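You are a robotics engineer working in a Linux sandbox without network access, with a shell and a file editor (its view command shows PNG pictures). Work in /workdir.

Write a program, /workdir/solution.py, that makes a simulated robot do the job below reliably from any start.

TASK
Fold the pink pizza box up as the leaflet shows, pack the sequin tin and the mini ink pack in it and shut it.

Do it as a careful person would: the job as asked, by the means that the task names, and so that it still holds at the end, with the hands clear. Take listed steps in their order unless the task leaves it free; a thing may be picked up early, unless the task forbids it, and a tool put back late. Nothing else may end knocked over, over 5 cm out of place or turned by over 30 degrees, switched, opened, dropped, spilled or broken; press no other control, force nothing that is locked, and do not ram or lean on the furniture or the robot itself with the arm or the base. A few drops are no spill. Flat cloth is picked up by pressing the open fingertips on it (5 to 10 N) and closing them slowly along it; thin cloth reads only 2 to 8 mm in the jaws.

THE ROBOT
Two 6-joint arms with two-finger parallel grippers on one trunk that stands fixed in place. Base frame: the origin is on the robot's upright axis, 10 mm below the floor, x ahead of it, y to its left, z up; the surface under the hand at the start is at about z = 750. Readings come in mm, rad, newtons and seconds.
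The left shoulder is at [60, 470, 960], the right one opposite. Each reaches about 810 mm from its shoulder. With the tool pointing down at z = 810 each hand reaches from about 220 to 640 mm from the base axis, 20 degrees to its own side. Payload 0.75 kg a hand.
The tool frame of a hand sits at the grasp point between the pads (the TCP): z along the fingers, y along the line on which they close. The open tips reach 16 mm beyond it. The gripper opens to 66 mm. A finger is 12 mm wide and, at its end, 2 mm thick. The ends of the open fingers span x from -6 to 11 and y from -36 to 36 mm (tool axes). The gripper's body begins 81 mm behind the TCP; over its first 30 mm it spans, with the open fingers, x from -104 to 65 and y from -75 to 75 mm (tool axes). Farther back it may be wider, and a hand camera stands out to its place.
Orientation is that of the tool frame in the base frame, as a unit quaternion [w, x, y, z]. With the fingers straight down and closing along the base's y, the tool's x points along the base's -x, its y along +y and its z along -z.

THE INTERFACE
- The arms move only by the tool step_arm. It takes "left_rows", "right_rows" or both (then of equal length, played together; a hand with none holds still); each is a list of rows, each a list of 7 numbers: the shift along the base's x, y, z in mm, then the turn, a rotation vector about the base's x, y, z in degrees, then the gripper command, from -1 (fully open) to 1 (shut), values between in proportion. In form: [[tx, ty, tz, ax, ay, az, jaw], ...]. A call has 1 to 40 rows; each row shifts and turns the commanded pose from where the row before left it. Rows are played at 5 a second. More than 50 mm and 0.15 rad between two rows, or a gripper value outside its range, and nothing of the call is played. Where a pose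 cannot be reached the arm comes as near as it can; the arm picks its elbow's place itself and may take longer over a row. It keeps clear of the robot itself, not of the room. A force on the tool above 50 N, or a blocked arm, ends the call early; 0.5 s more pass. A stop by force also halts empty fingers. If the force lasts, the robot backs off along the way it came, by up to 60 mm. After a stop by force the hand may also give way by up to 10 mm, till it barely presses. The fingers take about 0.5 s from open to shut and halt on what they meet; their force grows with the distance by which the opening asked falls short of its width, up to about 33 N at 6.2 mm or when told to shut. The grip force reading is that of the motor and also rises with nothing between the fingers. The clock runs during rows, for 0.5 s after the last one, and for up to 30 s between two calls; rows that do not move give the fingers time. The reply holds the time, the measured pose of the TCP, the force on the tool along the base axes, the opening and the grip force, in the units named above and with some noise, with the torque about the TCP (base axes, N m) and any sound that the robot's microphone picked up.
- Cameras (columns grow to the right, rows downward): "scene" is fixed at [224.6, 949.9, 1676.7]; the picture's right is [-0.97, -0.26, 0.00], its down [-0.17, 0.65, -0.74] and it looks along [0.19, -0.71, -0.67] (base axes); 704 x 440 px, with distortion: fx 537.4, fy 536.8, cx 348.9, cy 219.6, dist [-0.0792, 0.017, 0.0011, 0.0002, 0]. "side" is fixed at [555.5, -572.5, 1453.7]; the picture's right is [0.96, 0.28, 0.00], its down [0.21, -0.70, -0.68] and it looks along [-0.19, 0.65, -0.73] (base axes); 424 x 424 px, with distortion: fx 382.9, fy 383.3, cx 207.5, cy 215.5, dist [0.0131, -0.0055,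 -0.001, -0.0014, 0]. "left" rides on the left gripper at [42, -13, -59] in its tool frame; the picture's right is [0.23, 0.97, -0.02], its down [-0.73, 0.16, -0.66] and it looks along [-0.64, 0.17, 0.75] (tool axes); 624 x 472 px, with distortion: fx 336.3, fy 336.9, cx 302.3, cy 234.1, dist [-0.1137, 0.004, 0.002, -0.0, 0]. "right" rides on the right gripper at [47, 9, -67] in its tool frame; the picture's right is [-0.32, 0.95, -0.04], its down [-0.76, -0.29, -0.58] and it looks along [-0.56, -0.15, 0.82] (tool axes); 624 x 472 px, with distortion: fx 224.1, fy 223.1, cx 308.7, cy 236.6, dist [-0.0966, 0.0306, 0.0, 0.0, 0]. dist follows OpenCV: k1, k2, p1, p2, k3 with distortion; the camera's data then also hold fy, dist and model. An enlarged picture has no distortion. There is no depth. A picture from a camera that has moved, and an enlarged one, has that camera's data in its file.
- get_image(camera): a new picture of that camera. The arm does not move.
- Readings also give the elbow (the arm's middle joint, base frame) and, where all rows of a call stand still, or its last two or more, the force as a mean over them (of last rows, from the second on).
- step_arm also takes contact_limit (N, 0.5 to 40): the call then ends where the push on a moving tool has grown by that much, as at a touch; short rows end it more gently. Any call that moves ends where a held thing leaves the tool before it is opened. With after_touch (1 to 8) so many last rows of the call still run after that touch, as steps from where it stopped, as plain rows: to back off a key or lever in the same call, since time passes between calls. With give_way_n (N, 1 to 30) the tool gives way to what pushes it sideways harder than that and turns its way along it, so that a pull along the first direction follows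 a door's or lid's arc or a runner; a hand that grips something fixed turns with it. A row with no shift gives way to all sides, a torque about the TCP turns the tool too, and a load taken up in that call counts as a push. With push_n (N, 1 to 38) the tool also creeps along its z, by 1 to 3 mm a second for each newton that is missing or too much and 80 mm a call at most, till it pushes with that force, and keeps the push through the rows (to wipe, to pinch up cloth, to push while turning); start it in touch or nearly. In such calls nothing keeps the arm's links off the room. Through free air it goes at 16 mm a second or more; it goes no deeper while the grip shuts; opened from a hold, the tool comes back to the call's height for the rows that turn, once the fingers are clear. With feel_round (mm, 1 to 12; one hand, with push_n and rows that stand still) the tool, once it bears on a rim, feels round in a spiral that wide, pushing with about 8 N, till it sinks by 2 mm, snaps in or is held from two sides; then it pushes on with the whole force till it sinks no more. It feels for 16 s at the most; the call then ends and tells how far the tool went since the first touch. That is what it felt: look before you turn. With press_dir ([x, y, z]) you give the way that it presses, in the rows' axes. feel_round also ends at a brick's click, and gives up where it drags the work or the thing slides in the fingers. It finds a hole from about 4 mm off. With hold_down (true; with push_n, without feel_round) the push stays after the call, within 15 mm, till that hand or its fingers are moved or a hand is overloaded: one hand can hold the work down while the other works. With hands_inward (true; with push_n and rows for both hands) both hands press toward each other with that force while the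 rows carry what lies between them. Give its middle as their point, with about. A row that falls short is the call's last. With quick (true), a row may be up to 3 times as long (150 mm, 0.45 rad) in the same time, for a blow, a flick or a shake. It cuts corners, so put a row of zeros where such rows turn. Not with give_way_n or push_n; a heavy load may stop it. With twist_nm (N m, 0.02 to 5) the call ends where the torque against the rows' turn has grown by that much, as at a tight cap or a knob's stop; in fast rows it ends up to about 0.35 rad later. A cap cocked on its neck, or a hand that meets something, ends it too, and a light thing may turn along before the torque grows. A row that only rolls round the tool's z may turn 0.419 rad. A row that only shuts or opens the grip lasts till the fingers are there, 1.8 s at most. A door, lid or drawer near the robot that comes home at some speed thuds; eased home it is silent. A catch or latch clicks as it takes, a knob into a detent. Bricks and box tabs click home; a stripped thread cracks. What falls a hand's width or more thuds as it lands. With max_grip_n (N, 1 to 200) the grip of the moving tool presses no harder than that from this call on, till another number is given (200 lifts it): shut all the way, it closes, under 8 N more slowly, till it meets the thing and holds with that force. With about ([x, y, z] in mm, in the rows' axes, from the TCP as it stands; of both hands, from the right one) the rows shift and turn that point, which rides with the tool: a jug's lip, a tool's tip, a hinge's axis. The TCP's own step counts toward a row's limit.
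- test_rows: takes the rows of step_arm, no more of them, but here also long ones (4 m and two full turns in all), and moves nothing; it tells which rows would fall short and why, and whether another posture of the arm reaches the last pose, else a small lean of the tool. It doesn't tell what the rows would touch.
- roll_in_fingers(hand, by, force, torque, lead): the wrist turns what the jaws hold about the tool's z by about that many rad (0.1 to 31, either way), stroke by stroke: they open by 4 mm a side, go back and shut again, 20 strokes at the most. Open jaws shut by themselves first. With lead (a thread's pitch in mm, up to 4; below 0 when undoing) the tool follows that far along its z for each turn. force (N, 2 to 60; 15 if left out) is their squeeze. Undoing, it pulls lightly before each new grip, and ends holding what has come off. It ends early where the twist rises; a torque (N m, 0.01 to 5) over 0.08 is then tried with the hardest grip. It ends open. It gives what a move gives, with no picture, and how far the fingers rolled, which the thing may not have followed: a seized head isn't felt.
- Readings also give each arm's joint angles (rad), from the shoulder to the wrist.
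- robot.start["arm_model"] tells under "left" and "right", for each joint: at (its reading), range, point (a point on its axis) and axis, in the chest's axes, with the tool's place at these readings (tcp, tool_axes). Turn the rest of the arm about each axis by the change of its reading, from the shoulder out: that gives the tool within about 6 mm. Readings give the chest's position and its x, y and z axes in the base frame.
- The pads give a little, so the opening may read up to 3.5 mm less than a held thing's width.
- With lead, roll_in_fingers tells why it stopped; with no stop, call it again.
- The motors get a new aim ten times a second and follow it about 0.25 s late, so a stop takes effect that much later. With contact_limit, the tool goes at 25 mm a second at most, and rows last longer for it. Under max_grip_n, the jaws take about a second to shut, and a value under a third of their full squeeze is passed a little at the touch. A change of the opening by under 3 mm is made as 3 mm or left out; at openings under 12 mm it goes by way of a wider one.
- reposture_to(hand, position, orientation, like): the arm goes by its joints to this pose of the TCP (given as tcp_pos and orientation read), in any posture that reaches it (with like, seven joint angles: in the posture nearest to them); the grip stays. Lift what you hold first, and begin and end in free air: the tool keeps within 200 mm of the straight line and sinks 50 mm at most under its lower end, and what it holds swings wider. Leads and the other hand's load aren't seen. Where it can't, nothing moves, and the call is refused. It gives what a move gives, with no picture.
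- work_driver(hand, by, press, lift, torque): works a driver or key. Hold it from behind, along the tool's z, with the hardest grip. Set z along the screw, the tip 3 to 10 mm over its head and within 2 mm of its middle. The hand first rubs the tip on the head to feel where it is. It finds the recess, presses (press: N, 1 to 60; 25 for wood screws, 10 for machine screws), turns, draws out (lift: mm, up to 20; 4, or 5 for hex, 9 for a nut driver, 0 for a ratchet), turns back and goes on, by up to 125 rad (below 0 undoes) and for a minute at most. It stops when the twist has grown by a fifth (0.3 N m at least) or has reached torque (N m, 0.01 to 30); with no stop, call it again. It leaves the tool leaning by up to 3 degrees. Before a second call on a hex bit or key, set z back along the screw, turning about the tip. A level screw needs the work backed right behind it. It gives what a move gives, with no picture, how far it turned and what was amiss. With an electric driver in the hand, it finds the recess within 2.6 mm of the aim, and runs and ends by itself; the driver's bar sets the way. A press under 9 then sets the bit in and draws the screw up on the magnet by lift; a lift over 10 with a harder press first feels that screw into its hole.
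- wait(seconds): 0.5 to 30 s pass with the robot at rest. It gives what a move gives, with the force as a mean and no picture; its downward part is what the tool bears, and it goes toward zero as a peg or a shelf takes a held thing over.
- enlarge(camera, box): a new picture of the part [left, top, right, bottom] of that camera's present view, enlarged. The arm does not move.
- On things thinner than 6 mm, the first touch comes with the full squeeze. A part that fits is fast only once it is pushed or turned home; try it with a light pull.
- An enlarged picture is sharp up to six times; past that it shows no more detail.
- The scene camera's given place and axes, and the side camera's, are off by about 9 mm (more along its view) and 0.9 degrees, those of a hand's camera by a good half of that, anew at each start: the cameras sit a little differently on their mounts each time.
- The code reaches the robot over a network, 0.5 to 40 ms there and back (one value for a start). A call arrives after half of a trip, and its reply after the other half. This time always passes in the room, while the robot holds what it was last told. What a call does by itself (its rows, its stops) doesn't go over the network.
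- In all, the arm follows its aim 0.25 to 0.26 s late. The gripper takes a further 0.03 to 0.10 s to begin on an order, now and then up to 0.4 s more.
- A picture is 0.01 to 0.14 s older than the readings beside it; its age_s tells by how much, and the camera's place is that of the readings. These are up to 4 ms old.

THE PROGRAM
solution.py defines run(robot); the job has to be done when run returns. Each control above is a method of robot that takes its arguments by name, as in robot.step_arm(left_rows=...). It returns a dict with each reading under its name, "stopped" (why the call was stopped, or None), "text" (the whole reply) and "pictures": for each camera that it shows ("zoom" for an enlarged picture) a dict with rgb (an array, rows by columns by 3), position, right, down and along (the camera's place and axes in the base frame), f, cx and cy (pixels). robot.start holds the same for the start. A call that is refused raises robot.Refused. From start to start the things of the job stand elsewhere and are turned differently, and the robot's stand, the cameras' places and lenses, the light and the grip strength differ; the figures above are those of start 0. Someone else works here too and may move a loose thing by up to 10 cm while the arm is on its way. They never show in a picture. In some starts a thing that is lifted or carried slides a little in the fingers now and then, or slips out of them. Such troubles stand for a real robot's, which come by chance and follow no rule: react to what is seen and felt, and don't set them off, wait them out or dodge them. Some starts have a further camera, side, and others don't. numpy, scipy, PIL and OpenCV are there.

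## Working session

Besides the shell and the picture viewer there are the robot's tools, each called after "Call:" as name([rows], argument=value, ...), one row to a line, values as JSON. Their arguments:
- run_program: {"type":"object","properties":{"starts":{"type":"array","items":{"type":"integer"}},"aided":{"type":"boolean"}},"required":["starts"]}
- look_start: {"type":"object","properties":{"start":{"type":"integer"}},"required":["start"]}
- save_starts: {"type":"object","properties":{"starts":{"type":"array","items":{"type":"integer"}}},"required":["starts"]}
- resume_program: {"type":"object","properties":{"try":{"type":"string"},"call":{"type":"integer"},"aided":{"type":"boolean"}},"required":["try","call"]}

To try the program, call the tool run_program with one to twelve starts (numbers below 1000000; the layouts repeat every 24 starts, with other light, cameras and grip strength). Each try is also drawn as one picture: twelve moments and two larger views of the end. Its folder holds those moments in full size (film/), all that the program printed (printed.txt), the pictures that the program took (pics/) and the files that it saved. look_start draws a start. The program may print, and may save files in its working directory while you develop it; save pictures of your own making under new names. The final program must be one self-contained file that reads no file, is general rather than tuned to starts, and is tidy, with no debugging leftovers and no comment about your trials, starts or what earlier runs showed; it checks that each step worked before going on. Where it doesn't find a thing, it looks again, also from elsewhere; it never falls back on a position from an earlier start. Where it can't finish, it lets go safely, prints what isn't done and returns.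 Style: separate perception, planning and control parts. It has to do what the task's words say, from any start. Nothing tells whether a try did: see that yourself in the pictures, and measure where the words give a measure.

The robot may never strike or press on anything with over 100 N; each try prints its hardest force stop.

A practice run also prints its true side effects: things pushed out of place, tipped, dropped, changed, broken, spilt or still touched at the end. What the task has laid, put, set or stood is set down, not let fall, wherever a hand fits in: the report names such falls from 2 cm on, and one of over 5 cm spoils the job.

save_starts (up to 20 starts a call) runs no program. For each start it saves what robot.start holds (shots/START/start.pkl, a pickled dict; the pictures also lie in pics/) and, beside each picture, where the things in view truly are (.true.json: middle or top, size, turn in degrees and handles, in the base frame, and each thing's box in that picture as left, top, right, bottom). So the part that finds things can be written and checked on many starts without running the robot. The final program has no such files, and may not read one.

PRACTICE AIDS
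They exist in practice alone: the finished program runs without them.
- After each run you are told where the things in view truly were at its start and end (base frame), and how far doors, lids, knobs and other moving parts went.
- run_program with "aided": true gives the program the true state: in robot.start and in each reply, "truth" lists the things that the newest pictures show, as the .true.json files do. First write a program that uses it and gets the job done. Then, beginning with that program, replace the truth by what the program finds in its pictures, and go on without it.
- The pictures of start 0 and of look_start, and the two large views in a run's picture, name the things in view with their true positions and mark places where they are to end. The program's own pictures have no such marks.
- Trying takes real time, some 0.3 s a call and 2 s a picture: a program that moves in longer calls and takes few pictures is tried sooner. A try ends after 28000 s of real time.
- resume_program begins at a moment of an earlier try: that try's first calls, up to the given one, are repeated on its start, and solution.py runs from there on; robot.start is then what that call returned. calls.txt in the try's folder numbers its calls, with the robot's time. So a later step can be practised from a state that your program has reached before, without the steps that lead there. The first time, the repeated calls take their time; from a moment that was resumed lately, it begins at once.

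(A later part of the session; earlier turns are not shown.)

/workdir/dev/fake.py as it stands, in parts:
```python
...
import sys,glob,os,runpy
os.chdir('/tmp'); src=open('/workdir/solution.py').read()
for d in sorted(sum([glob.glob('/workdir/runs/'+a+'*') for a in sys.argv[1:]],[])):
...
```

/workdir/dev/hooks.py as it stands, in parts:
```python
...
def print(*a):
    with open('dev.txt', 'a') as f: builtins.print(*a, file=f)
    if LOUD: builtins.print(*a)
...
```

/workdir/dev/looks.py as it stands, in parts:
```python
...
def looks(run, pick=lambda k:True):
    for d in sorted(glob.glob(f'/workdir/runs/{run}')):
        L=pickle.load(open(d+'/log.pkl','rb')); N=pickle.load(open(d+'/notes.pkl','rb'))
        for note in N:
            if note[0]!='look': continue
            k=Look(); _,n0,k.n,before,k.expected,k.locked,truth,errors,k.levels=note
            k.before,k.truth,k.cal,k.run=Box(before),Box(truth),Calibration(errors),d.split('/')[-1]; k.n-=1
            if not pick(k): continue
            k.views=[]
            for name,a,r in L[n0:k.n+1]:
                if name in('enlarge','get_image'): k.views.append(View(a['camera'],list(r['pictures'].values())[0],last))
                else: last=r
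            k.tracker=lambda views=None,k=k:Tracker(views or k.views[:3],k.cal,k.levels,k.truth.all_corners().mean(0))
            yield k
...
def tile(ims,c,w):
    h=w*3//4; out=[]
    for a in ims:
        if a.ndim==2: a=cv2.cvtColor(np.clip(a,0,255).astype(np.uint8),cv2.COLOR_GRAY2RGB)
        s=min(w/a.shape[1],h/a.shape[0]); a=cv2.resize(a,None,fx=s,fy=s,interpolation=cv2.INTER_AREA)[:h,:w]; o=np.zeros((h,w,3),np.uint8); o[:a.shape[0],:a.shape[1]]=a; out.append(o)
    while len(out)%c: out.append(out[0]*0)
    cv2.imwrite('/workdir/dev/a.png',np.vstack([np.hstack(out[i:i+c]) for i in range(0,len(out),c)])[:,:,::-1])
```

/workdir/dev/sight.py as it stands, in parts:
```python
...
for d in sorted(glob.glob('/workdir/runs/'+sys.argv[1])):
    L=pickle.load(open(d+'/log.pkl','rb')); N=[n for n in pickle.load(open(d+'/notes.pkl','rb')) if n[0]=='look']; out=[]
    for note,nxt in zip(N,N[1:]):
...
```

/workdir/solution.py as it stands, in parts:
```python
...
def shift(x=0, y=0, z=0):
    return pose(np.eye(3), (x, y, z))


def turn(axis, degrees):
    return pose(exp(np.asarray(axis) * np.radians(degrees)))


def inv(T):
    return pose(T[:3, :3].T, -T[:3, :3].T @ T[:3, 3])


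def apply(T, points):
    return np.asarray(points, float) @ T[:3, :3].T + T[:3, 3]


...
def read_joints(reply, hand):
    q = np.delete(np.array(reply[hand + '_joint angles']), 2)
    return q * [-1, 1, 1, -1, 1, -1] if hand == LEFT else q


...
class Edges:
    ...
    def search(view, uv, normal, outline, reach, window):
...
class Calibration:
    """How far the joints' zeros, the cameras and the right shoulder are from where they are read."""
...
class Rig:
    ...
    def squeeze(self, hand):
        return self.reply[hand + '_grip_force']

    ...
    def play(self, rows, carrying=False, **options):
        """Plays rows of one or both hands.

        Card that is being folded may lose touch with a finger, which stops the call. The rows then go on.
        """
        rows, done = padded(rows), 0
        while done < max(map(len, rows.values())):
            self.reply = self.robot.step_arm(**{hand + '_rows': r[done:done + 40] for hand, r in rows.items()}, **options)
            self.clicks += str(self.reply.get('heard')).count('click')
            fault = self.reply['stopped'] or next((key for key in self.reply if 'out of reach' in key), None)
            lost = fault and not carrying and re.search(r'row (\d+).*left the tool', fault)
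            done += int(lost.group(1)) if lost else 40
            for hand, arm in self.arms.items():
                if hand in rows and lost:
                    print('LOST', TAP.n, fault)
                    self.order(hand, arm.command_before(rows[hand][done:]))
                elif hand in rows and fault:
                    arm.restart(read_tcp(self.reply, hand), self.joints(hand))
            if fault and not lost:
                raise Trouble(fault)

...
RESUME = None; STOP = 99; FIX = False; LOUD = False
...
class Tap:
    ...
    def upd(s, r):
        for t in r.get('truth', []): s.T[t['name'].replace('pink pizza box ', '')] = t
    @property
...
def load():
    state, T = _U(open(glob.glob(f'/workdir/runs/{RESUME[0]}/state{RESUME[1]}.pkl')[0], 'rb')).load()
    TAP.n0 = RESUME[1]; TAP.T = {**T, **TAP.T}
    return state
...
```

```bash
cd /workdir && cat src/b_perception.py
```

```text
from a_geometry import *
# ======================================================================================
# Perception
# ======================================================================================

TABLE_GUESS = 742
PLACE_SPREADS = {'x': 15, 'y': 15, 'yaw': 6}
BOARD_HEIGHT, TUB_HEIGHT, LEAFLET_SLOPE = 8, 95, 0.55


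def sample(image, uv):
    uv = np.asarray(uv, np.float32)
    return cv2.remap(image, uv[..., 0], uv[..., 1], cv2.INTER_LINEAR, borderMode=cv2.BORDER_REPLICATE)


class View:
    """One picture with its lens and the camera's given seat on its hand or in the room."""

    def __init__(self, camera, picture, reading):
        self.camera, self.rgb = camera, picture['rgb']
        U, _, V = np.linalg.svd(np.array([picture['right'], picture['down'], picture['along']], float).T)
        self.seat = pose(U @ V, picture['position'])
        self.joints = {hand: read_joints(reading, hand) for hand in SHOULDER}
        self.widths = {hand: reading[hand + '_grip_width'] for hand in SHOULDER}
        if camera in SHOULDER:
            self.seat = inv(read_tcp(reading, camera) @ TCP_TO_TIP) @ self.seat
        self.focal = np.array([picture['f'], picture.get('fy', picture['f'])], float)
        self.centre = np.array([picture['cx'], picture['cy']], float)
        self.dist = np.array(picture.get('dist', np.zeros(5)), float)
        self.size = np.array(self.rgb.shape[1::-1])
        smooth = cv2.GaussianBlur(self.rgb.astype(np.float32), (0, 0), 0.7)
        self.logs = np.log(smooth + 8)
        self.pink = self.logs @ np.float32([0.45, -1, 0.55])
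        self.light = self.logs.mean(2)
        dark = (smooth.max(2) < 62).astype(np.uint8)
        self.robot = cv2.dilate(cv2.erode(dark, np.ones((7, 7))), np.ones((11, 11)))

    def project(self, T, points):
        """Pixels of points as seen from the camera pose T; far off the picture if behind it."""
        C = (np.asarray(points, float) - T[:3, 3]) @ T[:3, :3]
        k1, k2, p1, p2, k3 = self.dist
        depth = np.maximum(C[..., 2], 1e-2)
        x, y = C[..., 0] / depth, C[..., 1] / depth
        r2 = np.minimum(x * x + y * y, 2.6)
        k = 1 + r2 * (k1 + r2 * (k2 + r2 * k3))
        a, b = np.clip(x, -2, 2), np.clip(y, -2, 2)
        u = x * k + 2 * p1 * a * b + p2 * (r2 + 2 * a * a)
        v = y * k + 2 * p2 * a * b + p1 * (r2 + 2 * b * b)
        return np.clip(np.stack([u, v], -1) * self.focal + self.centre, -2e4, 2e4)

    def rays(self, T, uv):
        K = np.array([[self.focal[0], 0, self.centre[0]], [0, self.focal[1], self.centre[1]], [0, 0, 1]])
        xy = cv2.undistortPoints(np.asarray(uv, float).reshape(-1, 1, 2), K, self.dist).reshape(-1, 2)
        return np.c_[xy, np.ones(len(xy))] @ T[:3, :3].T

    def shows(self, uv):
        """Whether pixels are in the picture and not taken by the robot's dark body."""
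        inside = np.all((uv > 2) & (uv < self.size - 3), -1)
        at = np.clip(np.round(uv).astype(int), 0, self.size - 1)
        return inside & (self.robot[at[..., 1], at[..., 0]] == 0)


def edge_samples(step=4):
    """Points along the cuts and creases of the flat blank."""
    rows = []
    for number, name in enumerate(HINGES, 1):
        panel = PANELS[name]
        for i in (0, *panel.cut):
            n = int(np.linalg.norm(panel.edges[i]) / step)
            for t in (np.arange(n) + 0.5) / max(n, 1):
                point = panel.corners[i] + t * panel.edges[i]
                if name == 'inner wall' and i == 2 and 28 < abs(point[0]) < 62:
                    point = point + 2 * panel.normals[i]
                rows.append((number, point, unit(panel.edges[i]), panel.normals[i], i == 0))
    return [np.array(column) for column in zip(*rows)]


EDGE_PANEL, EDGE_POINT, EDGE_ALONG, EDGE_OUT, EDGE_IS_CREASE = edge_samples()


def place_points(box, panels, points):
    T = np.array([box.placed[name] for name in PANELS])[panels]
    return np.einsum('nij,nj->ni', T[:, :3, :3], points) + T[:, :3, 3]


def first_hits(box, eye, points):
    """For rays from the eye through the points: how far along (1 at the point) each meets each panel."""
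    hits = np.full((len(PANELS), len(points)), np.inf)
    for number, (name, panel) in enumerate(PANELS.items()):
        T = inv(box.placed[name])
        start, rays = apply(T, eye), (points - eye) @ T[:3, :3].T
        t = -start[2] / np.where(np.abs(rays[:, 2]) < 1e-9, 1e-9, rays[:, 2])
        met = start + rays * t[:, None]
        inside = np.all(met @ panel.normals.T <= (panel.corners * panel.normals).sum(1), 1) & (t > 0)
        hits[number, inside] = t[inside]
    return hits


class Edges:
    """The box's edges that were found in a view, within `reach` pixels of where they were expected.

    The outline shows as a drop in pinkness, an edge in front of other card as a step in brightness.
    """

    def __init__(self, view, T, box, reach, without=()):
        self.view = view
        eye = T[:3, 3]
        absent = np.isin(list(PANELS), list(without))
        facing = np.array([np.sign(apply(inv(box.placed[name]), eye)[2]) for name in PANELS])
        faces = np.array([box.placed[name][:3, 2] for name in PANELS]) * facing[:, None]
        points = EDGE_POINT + np.outer(facing[EDGE_PANEL], Z) * CARD / 2
        placed = place_points(box, EDGE_PANEL, points)
        uv = view.project(T, placed)
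        along = unit(view.project(T, place_points(box, EDGE_PANEL, points + EDGE_ALONG)) - uv)
        normal = along[:, ::-1] * [1, -1]
        outward = ((view.project(T, place_points(box, EDGE_PANEL, points + EDGE_OUT)) - uv) * normal).sum(1)
        normal *= np.sign(outward)[:, None]
        window = int(np.clip(reach / 2, 3, 8))
        hits = first_hits(box, eye, placed)
        beyond = first_hits(box, eye, eye + view.rays(T, np.clip(uv + normal * (window + 1), -50, view.size + 50)))
        hits[absent] = beyond[absent] = hits[EDGE_PANEL, np.arange(len(placed))] = np.inf
        outline = np.isinf(beyond.min(0))
        distinct = outline | ((faces[EDGE_PANEL] * faces[beyond.argmin(0)]).sum(1) < cos(30))
        edge_on = (faces[EDGE_PANEL] * unit(eye - placed)).sum(1) < 0.12
        keep = (hits.min(0) > 0.997) & view.shows(uv) & distinct & ~absent[EDGE_PANEL] & ~(edge_on & EDGE_IS_CREASE)
        uv, normal, self.expected = uv[keep], normal[keep], EDGE_PANEL[keep]
        offset, self.strength = self.search(view, uv, normal, outline[keep], reach, window)
        found = self.strength > 1
        self.panels, self.points, self.outline = self.expected[found], points[keep][found], outline[keep][found]
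        self.normal, self.pixels = normal[found], (uv + normal * offset[:, None])[found]

    @staticmethod
    def search(view, uv, normal, outline, reach, window):
        if not len(uv):
            return np.zeros(0), np.zeros(0)
        steps = np.arange(-reach - window - 1, reach + window + 1.1, 0.5)
        line = uv[:, None] + normal[:, None] * steps[:, None]
        k = 2 * window
        kernel = np.r_[np.ones(k), 0, -np.ones(k)].astype(np.float32)[None] / k
        drop = np.where(outline[:, None], cv2.filter2D(sample(view.pink, line), -1, kernel) / 0.06,
                        np.abs(cv2.filter2D(sample(view.light, line), -1, kernel)) / 0.1)
        clear = cv2.erode(view.shows(line).astype(np.uint8), np.ones((1, 2 * k + 1)))
        drop, steps = (drop * clear)[:, k:-k], steps[k:-k]
        best = drop[:, 2:-2].argmax(1) + 2
        a, b, c = (drop[np.arange(len(uv)), best + i] for i in (-2, 0, 2))
        offset = steps[best] + np.clip(0.5 * (a - c) / np.minimum(a - 2 * b + c, -1e-6), -1, 1)
        return offset, np.where(b >= np.maximum(a, c), b, 0)

    def misses(self, T, box):
        uv = self.view.project(T, place_points(box, self.panels, self.points))
        return ((uv - self.pixels) * self.normal).sum(1)


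def soften(residuals, scale):
    """Residuals whose squares sum to the Cauchy loss."""
    return np.sign(residuals) * np.sqrt(np.log1p((residuals / scale) ** 2))


def solve(residuals, spread, start=None, rounds=6):
    """Gauss-Newton steps for unknowns that have a normal prior of this spread about zero."""
    spread = np.asarray(spread, float)
    start = np.zeros(len(spread)) if start is None else start / spread
    return spread * least_squares(lambda x: np.r_[residuals(x * spread), x], start,
                                  diff_step=None, max_nfev=rounds, method='trf', x_scale=3).x


def descend(cost, start):
    simplex = start + 3 * np.eye(len(start) + 1, len(start), -1)
    return minimize(cost, start, method='Nelder-Mead', options={'initial_simplex': simplex, 'xatol': 0.05})


def table_grid(z, cell):
    x, y = np.meshgrid(np.arange(0, 860, cell), np.arange(-620, 800, cell), indexing='ij')
    return np.stack([x, y, np.full(x.shape, z)], -1).astype(float)


def find_blank(view, T, z, cell=4):
    """The place of the flat blank on the table that best explains the pink in a view."""
    grid = table_grid(z, cell)
    uv = view.project(T, grid)
    seen, pink = view.shows(uv).astype(np.float32), sample(view.pink, uv)
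    size, best = 2 * int(330 / cell) + 1, (-np.inf, None)
    for yaw in range(-180, 180, 6):
        blank, shape = Box({'x': 0, 'y': 0, 'z': 0, 'yaw': yaw}), np.zeros((size, size), np.float32)
        for name in PANELS:
            cv2.fillConvexPoly(shape, np.round(blank.corners(name)[:, 1::-1] / cell + size // 2).astype(np.int32), 1)
        ring = cv2.dilate(shape, cv2.getStructuringElement(cv2.MORPH_ELLIPSE, (17, 17))) - shape
        (n_in, s_in), (n_out, s_out) = ([correlate(image, mask) for image in (seen, pink * seen)]
                                        for mask in (shape, ring))
        n_in, n_out = np.maximum(n_in, 1), np.maximum(n_out, 1)
        score = (s_in / n_in - s_out / n_out) * np.sqrt(n_in * n_out / (n_in + n_out))
        if score.max() > best[0]:
            x, y, _ = grid.reshape(-1, 3)[score.argmax()]
            best = score.max(), Box({'x': x, 'y': y, 'z': z, 'yaw': yaw})
    return best[1]


def resect(view, T, box, reaches):
    """Moves the camera till the box's edges fit. Gives them, or None if too few of them fit."""
    x = np.zeros(6)
    for reach in reaches:
        edges = Edges(view, T @ small_motion(x), box, reach)
        if len(edges.pixels) < 30:
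            return None
        x = solve(lambda x: soften(edges.misses(T @ small_motion(x), box), max(0.7, reach / 6)),
                  [0.06] * 3 + [15] * 3, x, 15)
    good = np.abs(edges.misses(T @ small_motion(x), box)) < 1.5
    return edges if good.sum() > max(40, 0.6 * len(edges.expected)) else None


class Calibration:
    """How far the joints' zeros, the cameras and the right shoulder are from where they are read."""

    def __init__(self, errors=None):
        self.errors = errors or {}

    def zero_error(self, hand):
        return self.errors.get(hand + ' joints', np.zeros(6))

    def footing(self, hand):
        return small_motion(self.errors.get(hand + ' shoulder', np.zeros(6)))

    def hand(self, hand, joints):
        return self.footing(hand) @ forward(hand, joints + self.zero_error(hand))

    def seat(self, view):
        error = self.errors.get(view.camera, np.zeros(6))
        return pose(exp(error[:3]) @ view.seat[:3, :3], view.seat[:3, 3] + error[3:])

    def camera(self, view):
        if view.camera not in SHOULDER:
            return self.seat(view)
        return self.hand(view.camera, view.joints[view.camera]) @ self.seat(view)


def calibrate(all_edges, blank):
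    """Finds the calibration and the blank's place with which all views of the blank agree."""
    spreads = {}
    for camera in sorted({edges.view.camera for edges in all_edges}):
        spreads[camera] = [0.01] * 3 + [8] * 3
        if camera in SHOULDER:
            spreads[camera + ' joints'] = [0.01] * 3 + [0.04] * 3
        if camera == RIGHT:
            spreads[camera + ' shoulder'] = [0.002] * 3 + [6] * 3

    def unpack(x):
        moved = blank.but({key: blank[key] + d for key, d in zip(('x', 'y', 'z', 'yaw'), x)})
        return Calibration(dict(zip(spreads, x[4:].reshape(-1, 6)))), moved

    def residuals(x, scale):
        calibration, box = unpack(x)
        return np.concatenate([0.5 * soften(edges.misses(calibration.camera(edges.view), box), scale)
                               for edges in all_edges])

    x, spread = None, np.r_[60, 60, 15, 10, np.concatenate(list(spreads.values()))]
    for scale in (20, 4, 1):
        x = solve(lambda x: residuals(x, scale), spread, x, 12)
    return unpack(x)


class Survey:
    """Collects views of the flat blank, which serves as the calibration target."""

    def __init__(self):
        self.calibration, self.blank, self.found = Calibration(), None, []

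    def count(self, camera):
        return sum(edges.view.camera == camera for edges in self.found)

    def add(self, view):
        T, known = self.calibration.camera(view), self.count(view.camera)
        on_hand = view.camera in SHOULDER
        blank = find_blank(view, T, TABLE_GUESS) if on_hand and not known else self.blank
        edges = resect(view, T, blank, (40, 24, 12, 6, 3) if on_hand else (70, 40, 20, 10, 5, 3))
        if edges:
            self.found.append(edges)
            self.blank = self.blank or blank
            if on_hand and known in (0, 2):
                self.adjust()

    def adjust(self):
        self.calibration, self.blank = calibrate(self.found, self.blank)

    def settle(self):
        """Adjusts to all views and drops those that disagree. Tells whether enough are left."""
        for _ in range(2 if self.found else 0):
            self.adjust()
            self.found = [edges for edges in self.found if np.median(np.abs(
                edges.misses(self.calibration.camera(edges.view), self.blank))) < 1.5] or self.found[:1]
        return min(self.count(LEFT), self.count(RIGHT)) >= 7

    def pink_levels(self):
        """For each camera, the pinkness midway between the card's and the table's."""
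        levels = {}
        for edges in self.found:
            across = edges.pixels + 4 * np.multiply.outer([1, -1], edges.normal)
            levels.setdefault(edges.view.camera, []).extend(sample(edges.view.pink, across).mean(0))
        return {camera: np.median(values) for camera, values in levels.items()}


def stamp(reach, cell, yaw):
    """The cells of a square kernel, in the frame of a thing that is turned by `yaw`."""
    steps = np.arange(-int(reach / cell), int(reach / cell) + 1) * cell
    x, y = np.meshgrid(steps, steps, indexing='ij')
    return apply(turn(Z, -yaw), np.stack([x, y, 0 * x], -1))


def correlate(image, kernel):
    return cv2.filter2D(image.astype(np.float32), -1, kernel.astype(np.float32), borderType=cv2.BORDER_CONSTANT)


class Table:
    """The table's front edge, the foot of what stands at its back, and the board on it."""

    CELL = 4

    def __init__(self, survey):
        self.z = survey.blank['z'] - CARD / 2
        self.grid = grid = table_grid(self.z, self.CELL)
< truncated lines 320-329 >
..., 2] > 0)).sum(0) > 2
        self.leaflet, self.tubs = ((np.where(kind, foot, 1e3) + np.abs(grid[0, :, 1] - grid[0, :, 1:2])).min(1)
                                   for kind in (True, binary_opening(~paper, np.ones(15))))

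    def mosaic(self, survey):
        """Seen from above, the colour against the table's and its slope, as medians over the views."""
        colours, slopes = [], []
        for edges in survey.found:
            view, T = edges.view, survey.calibration.camera(edges.view)
            uv = view.project(T, self.grid)
            pixel = ((self.grid - T[:3, 3]) ** 2).sum(-1) / (T[2, 3] - self.z) / view.focal[0]
            wood = np.median(sample(view.logs, [edges.pixels + 6 * edges.normal]), 1)
            colours.append(np.where((view.shows(uv) & (pixel < 7))[..., None], sample(view.logs, uv) - wood, np.nan))
            slopes.append(2 * np.concatenate(np.gradient(colours[-1], axis=(0, 1)), -1))
        colour, slope = (np.ma.median(np.ma.masked_invalid(layers), 0).filled(0) for layers in (colours, slopes))
        return colour, np.linalg.norm(slope, axis=-1)

    def find_board(self, colour):
        green = (colour @ [-1, 1, 0] > 0.14) & (colour @ [0, 1, -1] > -0.36) & (colour[..., 0] < -0.3)
        green = cv2.morphologyEx((green & (self.grid[..., 0] < 640)).astype(np.uint8), cv2.MORPH_OPEN, np.ones((3, 3)))
        count, parts, stats, _ = cv2.connectedComponentsWithStats(cv2.dilate(green, np.ones((7, 7))))
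        if count < 2:
            return Block(shift(), (0, 0))
        cells = self.grid[(parts == 1 + stats[1:, cv2.CC_STAT_AREA].argmax()) & (green > 0)]
        middle, size, yaw = cv2.minAreaRect(cells[:, :2].astype(np.float32))
        return Block(shift(*middle, self.z + BOARD_HEIGHT) @ turn(Z, yaw), np.add(size, 2 * self.CELL))

    @staticmethod
    def find_front(points):
        """The line x = a + b y through most of the points."""
        best = (50, 0, 0)
        for b in np.arange(-0.6, 0.6, 0.01):
            votes = np.convolve(np.histogram(points[:, 0] - b * points[:, 1], 150, (0, 450))[0], np.ones(3), 'same')
            best = max(best, (votes.max(), 3 * votes.argmax() + 1.5, b))
        return best[1:]

    def inward(self, points):
        """How far points are from the front edge."""
        a, b = self.front
        return (points[..., 0] - a - b * points[..., 1]) / np.hypot(1, b)

    def distance(self, points):
        """How far points are from the board, from the leaflet, which leans back, and from the tubs."""
        leaflet, tubs = (np.interp(points[..., 1], self.grid[0, :, 1], foot) - points[..., 0]
                         for foot in (self.leaflet, self.tubs))
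        height = points[..., 2] - self.z
        return np.minimum.reduce([leaflet + LEAFLET_SLOPE * height, self.board.distance(points),
                                  np.maximum(tubs - 0.15 * height, height - TUB_HEIGHT)])


class Item:
    """A thing to be packed, known by the print on its top."""

    def __init__(self, name, size, rounding, patches):
        self.name, self.shape = name, Block(shift(), size, rounding)
        self.patches = [(Block(shift(x, y), (width, length), radius), np.log(np.add(rgb, 8)))
                        for x, y, width, length, radius, rgb in patches]
        cells = stamp(size[0] / 2, 1.5, 0)
        self.points = cells[self.shape.beside(cells) < 0]
        self.pattern = self.painted(self.points)

    def painted(self, points):
        """The print at these points, with zero mean and unit norm."""
        colours, on_top = np.zeros(points.shape), self.shape.beside(points) < 0
        for patch, colour in self.patches:
            colours += (colour - colours) * np.clip(0.5 - patch.beside(points) / 1.5, 0, 1)[..., None]
        colours = (colours - colours[on_top].mean()) * on_top[..., None]
        return colours / np.linalg.norm(colours)

    def spot(self, view, T, z, cell=2):
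        """Where in one view something looks most like it: x, y, z, yaw and size in percent."""
        grid = table_grid(z, cell)[90:330, 60:560]
        uv = view.project(T, grid)
        image, best = sample(view.logs, uv), (-1, None)
        inside = np.all((uv > 0) & (uv < view.size), -1)
        for yaw in range(0, 360, 15):
            cells = stamp(46, cell, yaw)
            pattern, mask = self.painted(cells), self.shape.beside(cells) < 0
            spread = correlate((image ** 2).sum(2), mask) - correlate(image.sum(2), mask) ** 2 / (3 * mask.sum())
            score = sum(correlate(image[..., c], pattern[..., c]) for c in range(3))
            score *= inside / np.sqrt(np.abs(spread) + 0.1 * mask.sum())
            if score.max() > best[0]:
                best = score.max(), np.r_[grid.reshape(-1, 3)[score.argmax()], yaw, 100]
        return best[1]

    def likeness(self, view, T, place):
        points = apply(shift(*place[:3]) @ turn(Z, place[3]), self.points * place[4] / 100)
        colours = sample(view.logs, [view.project(T, points)])[0]
        return (colours * self.pattern).sum() / np.sqrt((colours.var() + 0.01) * colours.size)

    def find(self, views, calibration, table):
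        """The thing as a block, or None unless two of the views show it at the same place."""
        sights = [(view, calibration.camera(view)) for view in views]
        z = table.z + BOARD_HEIGHT / 2 + self.shape.size[2]

        def cost(place):
            return (((place[2] - z) / 40) ** 2 + ((place[4] - 100) / 50) ** 2
                    - sum(max(self.likeness(*sight, place), 0) ** 3 for sight in sights))

        def fit_from(view, T):
            spot = self.spot(view, T, z)
            ray = np.r_[(spot[:3] - T[:3, 3]) / (z - T[2, 3]), 0, 0]
            return descend(cost, min((spot + rise * ray for rise in range(-10, 13, 2)), key=cost))

        place = min((fit_from(*sight) for sight in sights), key=lambda fit: fit.fun).x
        self.last = [self.likeness(*sight, place) for sight in sights]
        if sorted(self.likeness(*sight, place) for sight in sights)[-2] < 0.55:
            return None
        return self.block(place)

    def find_again(self, view, T, thing):
        """The thing as one view shows it close to where it was, at the same height; or None."""
        def place(change):
            return np.r_[thing.top + [*change[:2], 0], thing.yaw + change[2], 100 * thing.size[0] / self.shape.size[0]]

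        def cost(change):
            return -self.likeness(view, T, place(change))

        start = min(((x, y, 0) for x in range(-12, 13, 3) for y in range(-12, 13, 3)), key=cost)
        fit = descend(cost, start)
        self.last = [-fit.fun]
        return self.block(place(fit.x)) if fit.fun < -0.55 else None

    def block(self, place):
        scale = place[4] / 100
        return Block(shift(*place[:3]) @ turn(Z, place[3]), self.shape.size * scale, self.shape.rounding * scale)


TIN = Item('sequin tin', (50, 50, 16), 25, [
    (0, 0, 60, 60, 0, (215, 215, 220)), (0, 0, 42.5, 42.5, 21.2, (65, 78, 140)),
    (0, 0.7, 29, 5, 0, (155, 160, 195)), (0, 12, 7, 7, 3.5, (220, 200, 130))])
INK_PACK = Item('mini ink pack', (77, 42.5, 17), 0, [
    (0, 0, 90, 60, 0, (220, 185, 135)), (-15.3, 3.6, 29, 29, 3, (70, 58, 58)), (15.3, 3.6, 29, 29, 3, (70, 58, 58)),
    (-15.3, 3.6, 24, 24, 2, (185, 60, 75)), (15.3, 3.6, 24, 24, 2, (235, 140, 175))])
ITEMS = (TIN, INK_PACK)


class Tracker:
    """Fits the half-folded box to views from calibrated cameras. Reaches and tolerances are in mm."""

    def __init__(self, views, calibration, pink_levels, near):
        self.sights = []
        for view in views:
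            T = calibration.camera(view)
            self.sights.append((view, T, view.focal[0] / np.linalg.norm(T[:3, 3] - near)))
        self.masks = [(np.clip((view.pink - pink_levels[view.camera]) / 0.04, -1, 1) * (view.robot == 0))[::4, ::4]
                      for view in views]

    def overlap(self, corners):
        """How much more pink than other things there is in the silhouette."""
        total = 0
        for (view, T, scale), mask in zip(self.sights, self.masks):
            shape = np.zeros(mask.shape, np.uint8)
            for outline in np.split(view.project(T, corners).astype(np.int32), CORNER_COUNTS[:-1]):
                cv2.fillConvexPoly(shape, outline, 1, shift=2)
            total += mask[shape > 0].sum() / scale ** 2
        return total

    def slide(self, box):
        """Slides and turns the box onto the pink."""
        corners = apply(inv(box.frame), box.all_corners())
        moves = np.array([(x, y, a / 3) for x in (0, -1, 1) for y in (0, -1, 1) for a in (0, -1, 1)])
        place, step = np.array([box['x'], box['y'], box['yaw']]), 48
        while step > 2:
            best = np.argmax([self.overlap(apply(shift(x, y, box['z']) @ turn(Z, yaw), corners))
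                              for x, y, yaw in place + step * moves])
            place, step = place + step * moves[best], step if best else step / 2
        return box.but(zip(('x', 'y', 'yaw'), place))

    def edges(self, box, reach, without):
        return [Edges(view, T, box, max(1, round(reach * scale)), without) for view, T, scale in self.sights]

    def support(self, box, without=(), tolerance=1.5):
        """For each panel: how many of its edge points should show, and how many of them do."""
        expected = found = np.zeros(len(PANELS))
        for edges, (_, T, scale) in zip(self.edges(box, tolerance + 1, without), self.sights):
            closeness = np.exp(-0.5 * (edges.misses(T, box) / scale / tolerance) ** 2)
            expected = expected + np.bincount(edges.expected, minlength=len(PANELS))
            found = found + np.bincount(edges.panels, closeness, len(PANELS))
        return expected, found

    def evidence(self, box, without=(), tolerance=1.5):
        expected, found = self.support(box, without, tolerance)
        return found.sum() - 0.3 * expected.sum()

    def refine(self, box, spreads, reaches, without=()):
        """Adjusts the values named in `spreads` till the edges fit."""
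        def changed(x):
            return box.but({key: box[key] + d for key, d in zip(spreads, x)})

        def residuals(x):
            moved = changed(x)
            return np.concatenate([soften(edges.misses(T, moved) / scale, max(0.8, reach / 4))
                                   * np.where(edges.outline, 1, 0.5) for edges, (_, T, scale) in zip(found, self.sights)])

        x = np.zeros(len(spreads))
        for reach in reaches:
            found = self.edges(changed(x), reach, without)
            x = solve(residuals, list(spreads.values()), x)
        return changed(x)

    def scan(self, box, names, afresh):
        """Tries all angles of these creases from the base outward; afresh, without the panels still to come."""
        names = [name for name in HINGES if name in names]
        for i, name in enumerate(names):
            without = hanging_on(names[i + 1:]) if afresh else ()
            box = max((box.but({name: angle}) for angle in (box[name], *range(0, 125, 4))),
                      key=lambda bent: self.evidence(bent, without, 2) - 0.3 * abs(bent[name] - box[name]))
            box = self.refine(box, {name: 3}, (3,), without)
        return box

    def locate(self, starts, without=()):
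        """The place that fits best, searched from these."""
        return max((self.refine(start, PLACE_SPREADS, (16, 8, 4, 2), without) for start in (*starts, *map(self.slide, starts))),
                   key=lambda moved: self.evidence(moved, without))

    def relocate(self, box):
        """The box where it is now; a place far from the known one has to fit clearly better."""
        near, anywhere = self.refine(box, PLACE_SPREADS, (8, 4, 2)), self.locate([box])
        return anywhere if self.evidence(anywhere) > max(self.evidence(near), 0) + 30 else near

    def track(self, box, expected, loose):
        """The box as it is now, and the share of its edges that show.

        `expected` holds the values that the last action should have changed, `loose` the creases that can have moved.
        """
        def polish(box, without=()):
            return self.refine(box, {**PLACE_SPREADS, **dict.fromkeys(sorted(loose), 2)}, (6, 3, 2), without)

        angles = {name: expected[name] for name in HINGES if name in expected}
        unsure = hanging_on(angles)
        located = polish(self.locate([box.but(expected)] + [box] * ('x' in expected), unsure), unsure)
        guesses = [located.but(angles)] + [located.but({name: box[name] for name in angles})] * (len(angles) > 1)
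        guesses += [self.scan(located, angles, True)] * (len(angles) > 1)
        guesses = [located.but(angles)] + [self.scan(guess, angles, False) for guess in guesses if angles]
        box = max(map(polish, guesses), key=lambda guess: self.evidence(guess) - 0.5 * sum(
            min(abs(guess[name] - angle), 30) for name, angle in angles.items()))
        amiss = [name for name, e, f in zip(PANELS, *self.support(box)) if f < 0.4 * e - 3]
        amiss = {*amiss, *(PANELS[name].parent for name in amiss)} & set(loose)
        if amiss:
            box = max((box, *(polish(self.scan(box, amiss, afresh)) for afresh in (False, True))),
                      key=lambda guess: self.evidence(guess) + 5 * (guess is box))
        expected, found = self.support(box)
        return box, found.sum() / max(expected.sum(), 150)


class Eyes:
    """Takes pictures."""

    def __init__(self, robot, rig):
        self.robot, self.rig = robot, rig
        self.calibration, self.pink_levels = Calibration(), {}
        self.wide = {camera: View(camera, picture, robot.start) for camera, picture in robot.start['pictures'].items()}
        self.fixed = [camera for camera in self.wide if camera not in SHOULDER]

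    def view(self, camera):
        return View(camera, self.robot.get_image(camera=camera)['pictures'][camera], self.rig.reply)

    def close_up(self, camera, points, margin=45):
        """A view that is enlarged round these points."""
        wide = self.wide[camera]
        T = self.calibration.seat(wide)
        if camera in SHOULDER:
            T = self.calibration.hand(camera, self.rig.joints(camera)) @ T
        uv = wide.project(T, points)
        pad = margin * wide.focal[0] / np.linalg.norm(points.mean(0) - T[:3, 3])
        share = max(((np.ptp(uv, axis=0) + 2 * pad) / wide.size).max(), 1 / 6)
        if share > 0.75:
            return self.view(camera)
        size = wide.size * share
        corner = np.clip((uv.min(0) + uv.max(0) - size) / 2, 0, wide.size - size)
        reply = self.robot.enlarge(camera=camera, box=[int(v) for v in (*corner, *(corner + size))])
        return View(camera, reply['pictures']['zoom'], self.rig.reply)

    def tracker(self, cameras, corners, margin):
        views = [self.close_up(camera, corners, margin) for camera in cameras if camera in self.pink_levels]
        return Tracker(views, self.calibration, self.pink_levels, corners.mean(0))
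```

```bash
cd /workdir && python3 - <<'E'
import glob,cv2,numpy as np,os
fs=[]
for r,n in (('056_start7',553),('056_start6',401),('056_start2',411),('056_start3',496),('056_start4',387)):
    fs+=sorted(glob.glob(f'runs/{r}/pics/{n}_*.png')+glob.glob(f'runs/{r}/pics/{n+1}_*.png'))
print(fs)
w=480;h=360;ims=[]
for f in fs:
    a=cv2.imread(f); s=min(w/a.shape[1],h/a.shape[0]); a=cv2.resize(a,None,fx=s,fy=s,interpolation=cv2.INTER_AREA)[:h,:w]
    o=np.zeros((h,w,3),np.uint8);o[:a.shape[0],:a.shape[1]]=a; cv2.putText(o,f[9:-4],(3,14),0,.5,(0,255,255));ims.append(o)
while len(ims)%4: ims.append(ims[0]*0)
cv2.imwrite('dev/a.png',np.vstack([np.hstack(ims[i:i+4]) for i in range(0,len(ims),4)]))
E
```

```text
['runs/056_start7/pics/553_zoom.png', 'runs/056_start6/pics/401_left.png', 'runs/056_start6/pics/402_scene.png']
```

View /workdir/dev/a.png

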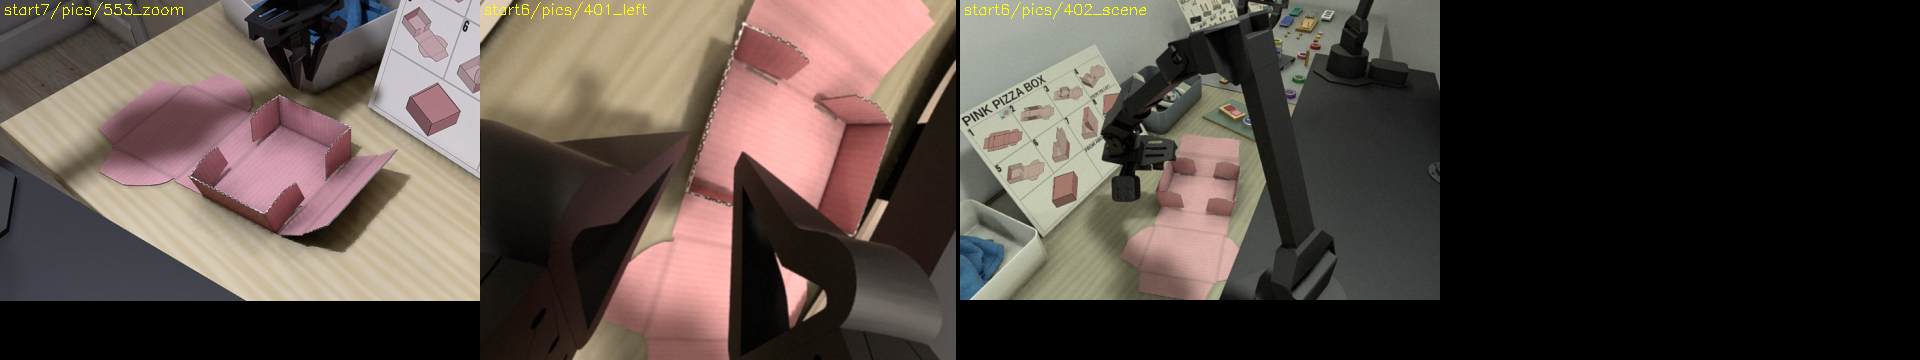

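```bash
cd /workdir && cat > dev/pics.py <<'E'
"""pics.py cols width RUN:a-b ... : pictures of these calls -> dev/a.png"""
import sys,pickle,glob,cv2,numpy as np
c,w=int(sys.argv[1]),int(sys.argv[2]);h=w*3//4;ims=[]
for arg in sys.argv[3:]:
    run,*rgs=arg.split(':'); d=glob.glob(f'/workdir/runs/{run}')[0]
    log=pickle.load(open(d+'/log.pkl','rb'))
    import re; m=re.search(r"^RESUME ?= ?\(.*, ?(\d+)\)",open(d+'/solution.py').read(),re.M); n0=int(m.group(1)) if m else 0
    for rg in rgs:
        a,b=(list(map(int,rg.split('-')))*2)[:2]
        for i in range(a,b+1):
            n,k,r=log[i-n0]
            if n not in('enlarge','get_image'): continue
            im=list(r['pictures'].values())[0]['rgb'][:,:,::-1]
            s=min(w/im.shape[1],h/im.shape[0]); im=cv2.resize(im,None,fx=s,fy=s,interpolation=cv2.INTER_AREA)[:h,:w]
            o=np.zeros((h,w,3),np.uint8);o[:im.shape[0],:im.shape[1]]=im; cv2.putText(o,f"{run} {i} {k['camera']}",(3,14),0,.5,(0,255,255));ims.append(o)
    del log
while len(ims)%c: ims.append(ims[0]*0)
cv2.imwrite('/workdir/dev/a.png',np.vstack([np.hstack(ims[i:i+c]) for i in range(0,len(ims),c)]))
E
python3 dev/pics.py 4 480 056_start7:551-555 056_start6:399-403 056_start2:409-413 056_start4:385-389
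```

```text
(no output)
```

View /workdir/dev/a.png

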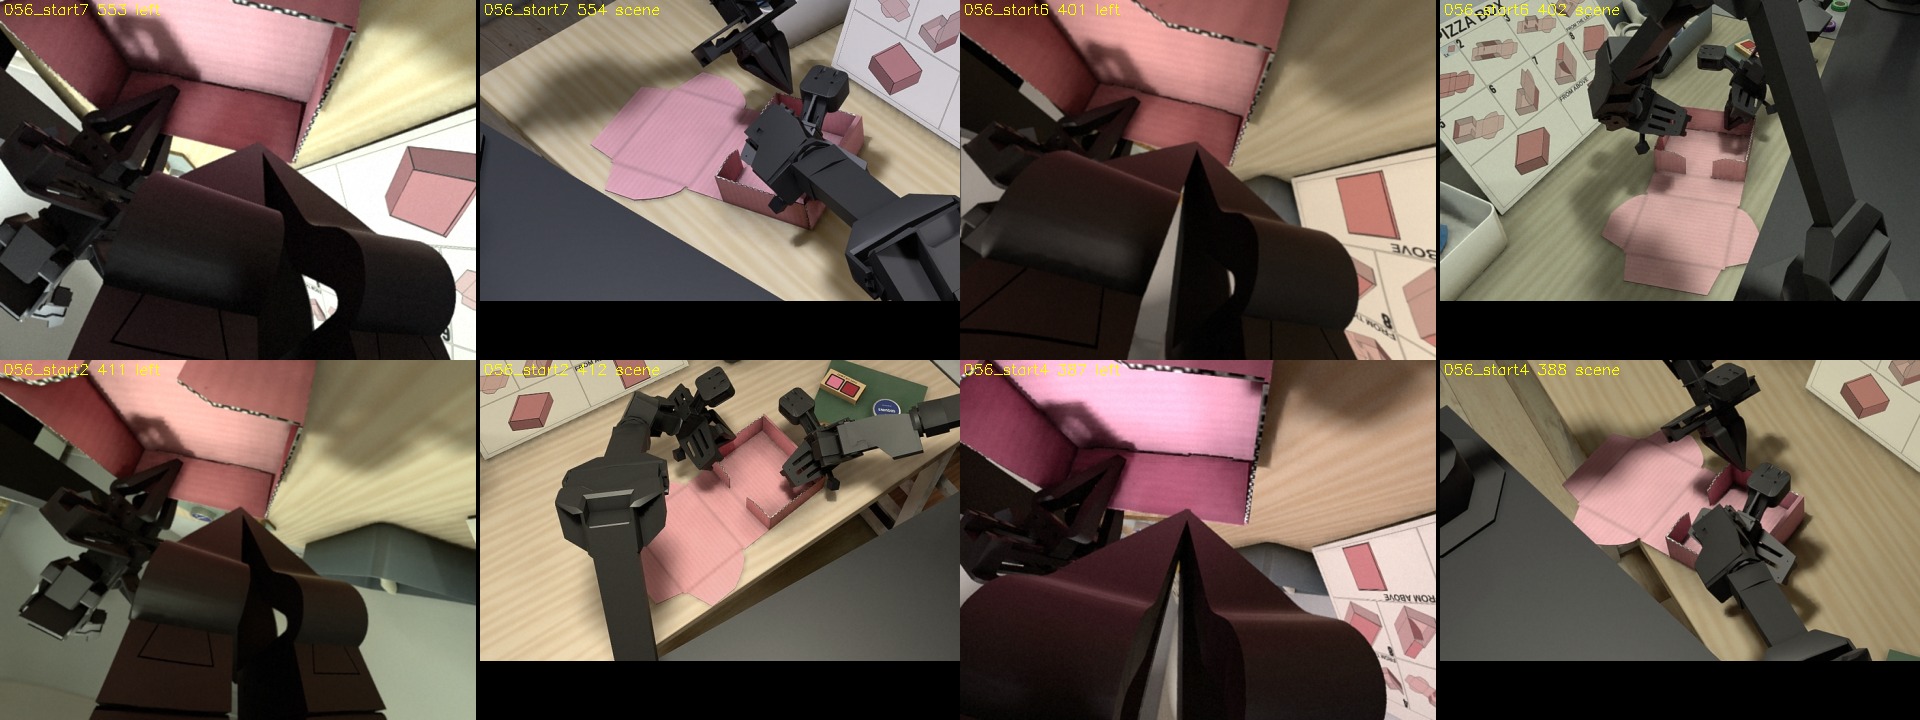

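```bash
cd /workdir/dev && cat common.py && cat > tips.py <<'E'
"""tips.py hand names RUN:a-b ...: calibrated tip position in the true box frame"""
from common import *
from d_planning import *
import re
hand,names=sys.argv[1:3]
ab=lambda n:''.join(w[0] for w in n.replace('pink pizza box ','').split()).upper()
for arg in sys.argv[3:]:
    run,*rgs=arg.split(':'); d=glob.glob(f'/workdir/runs/{run}')[0]; print('==',run)
    L=pickle.load(open(d+'/log.pkl','rb')); N=[n for n in pickle.load(open(d+'/notes.pkl','rb')) if n[0]=='look']
    m=re.search(r"^RESUME ?= ?\(.*, ?(\d+)\)",open(d+'/solution.py').read(),re.M); n0=int(m.group(1)) if m else 0
    TT=[];T={}
    for n,k,r in L:
        T={**T,**{ab(t['name']):t for t in r.get('truth',[])}}; TT.append(T)
    note=N[0]; cal=Calibration(note[7]); b=TT[note[2]-1]['PPB']; fix=np.array([note[6]['x']-b['centre'][0],note[6]['y']-b['centre'][1]]); z=note[6]['z']
    for rg in rgs:
        a,b=(list(map(int,rg.split('-')))*2)[:2]
        for i in range(a,b+1):
            n,k,r=L[i-n0]; T=TT[i-n0]
            if hand+'_force' not in r or (n=='step_arm' and hand+'_rows' not in k): continue
            B=shift(*(T['PPB']['centre'][:2]+fix),z)@turn(Z,T['PPB']['yaw'])
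            H=inv(B)@cal.hand(hand,read_joints(r,hand)); w=r[hand+'_grip_width']
            f=lambda v,p=0:' '.join('%.*f'%(p,x) for x in v)
            print(i,'tips',f(apply(H,-w/2*Y),1),'|',f(apply(H,w/2*Y),1) if w>1 else '','F',f(B[:3,:3].T@r[hand+'_force']),'g%.0f'%r[hand+'_grip_force'],' '.join('%s%.0f'%(x,T[x]['now']) for x in names.split(',')),'t%d'%T['PPB']['tilt'], r.get('heard',''))
    del L
E
python3 tips.py left FW,WT,IW 056_start7:555-558 056_start6:403-406 056_start2:413-417 056_start4:389-393 056_start3:498-503 055_start12:434-438 055_start5:348-354
```

```text
import json,glob,pickle,numpy as np
def truth(s):
    T={}
    for f in sorted(glob.glob(f'/workdir/shots/{s}/pics/*.true.json')):
        for t in json.load(open(f))['things']: T[t['name']]=t
    return T
def start(s): return pickle.load(open(f'/workdir/shots/{s}/start.pkl','rb'))
import sys; sys.path.append('/workdir/src')
np.set_printoptions(precision=2,suppress=True,linewidth=200)
def loadlog(n): return pickle.load(open(sorted(glob.glob(f'/workdir/runs/{n}*'))[-1]+'/log.pkl','rb'))
== 056_start7
555 tips 57.1 17.4 82.1 |  F -5 4 3 g26 FW90 WT55 IW125 t0 
556 tips 58.5 -63.2 57.9 |  F -8 8 5 g26 FW90 WT55 IW125 t0 
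557 tips 52.0 -55.3 42.2 |  F 3 -2 2 g25 FW90 WT56 IW124 t0 
558 tips 46.2 -50.3 28.7 |  F -0 -1 9 g26 FW90 WT56 IW124 t0 
== 056_start6
403 tips 57.7 17.6 79.1 |  F -6 5 4 g25 FW90 WT55 IW125 t0 
404 tips 58.3 -67.0 60.0 |  F -7 8 7 g26 FW90 WT55 IW125 t1 
405 tips 58.3 -65.4 58.8 |  F 8 -8 14 g26 FW90 WT62 IW118 t1 
406 tips 46.2 -48.9 29.0 |  F 2 -3 4 g26 FW90 WT61 IW119 t1 
== 056_start2
413 tips 57.6 20.9 78.9 |  F -9 6 3 g18 FW90 WT55 IW125 t0 
414 tips 55.3 -70.5 61.4 |  F -9 6 6 g17 FW90 WT55 IW125 t0 
415 tips 55.2 -73.9 58.7 |  F 10 -11 13 g17 FW90 WT56 IW124 t0 
416 tips 55.5 -73.6 57.8 |  F 8 -10 26 g17 FW90 WT58 IW122 t0 
417 tips 55.5 -73.4 57.5 |  F 3 -8 32 g17 FW90 WT58 IW122 t0 
== 056_start4
389 tips 59.3 15.0 81.2 |  F -4 3 2 g26 FW90 WT55 IW125 t0 
390 tips 56.4 -67.9 61.2 |  F -5 6 6 g26 FW90 WT55 IW124 t1 
391 tips 56.0 -66.6 60.7 |  F 4 -6 16 g26 FW90 WT55 IW124 t1 
392 tips 56.2 -66.2 59.7 |  F 7 -9 27 g26 FW90 WT81 IW99 t1 
393 tips 55.6 -65.8 58.9 |  F 3 -5 35 g26 FW90 WT90 IW90 t1 click, click
== 056_start3
498 tips 57.2 22.1 78.9 |  F 1 -1 5 g26 FW90 WT55 IW125 t1 
499 tips 59.6 -62.9 59.8 |  F -6 7 5 g26 FW90 WT55 IW125 t1 
500 tips 57.6 -62.6 57.5 |  F 6 -5 13 g25 FW90 WT55 IW124 t2 
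501 tips 58.1 -60.8 55.0 |  F 5 -3 24 g26 FW90 WT68 IW112 t1 
502 tips 57.5 -59.7 53.4 |  F 2 -1 29 g26 FW90 WT81 IW100 t1 
503 tips 45.0 -47.2 29.2 |  F -2 1 -1 g0 FW90 WT88 IW92 t3 click, click
== 055_start12
434 tips 56.3 -63.4 58.0 |  F -11 8 4 g26 FW90 WT55 IW125 t0 
435 tips 56.1 -62.9 56.4 |  F 11 -6 12 g26 FW90 WT56 IW124 t0 
436 tips 55.9 -60.7 54.4 |  F 9 -5 16 g25 FW90 WT60 IW120 t0 
437 tips 54.6 -61.0 53.4 |  F 5 -3 21 g26 FW90 WT63 IW117 t0 
438 tips 53.9 -59.3 49.0 |  F -1 1 28 g26 FW90 WT90 IW91 t0 click, click
== 055_start5
348 tips 56.1 -66.1 60.1 |  F -7 7 8 g26 FW90 WT55 IW124 t0 
349 tips 56.4 -65.2 59.4 |  F 9 -6 14 g26 FW90 WT56 IW124 t0 
350 tips 56.0 -63.6 57.7 |  F 7 -6 17 g26 FW90 WT56 IW123 t0 
351 tips 55.7 -63.2 56.6 |  F 9 -7 26 g26 FW90 WT64 IW116 t0 
352 tips 55.5 -62.7 55.8 |  F 6 -4 30 g26 FW90 WT68 IW112 t0 
353 tips 55.7 -60.8 54.5 |  F 5 -3 36 g26 FW90 WT79 IW101 t0 
354 tips 55.3 -60.7 53.3 |  F 3 -1 42 g26 FW90 WT88 IW92 t0 click, click
```

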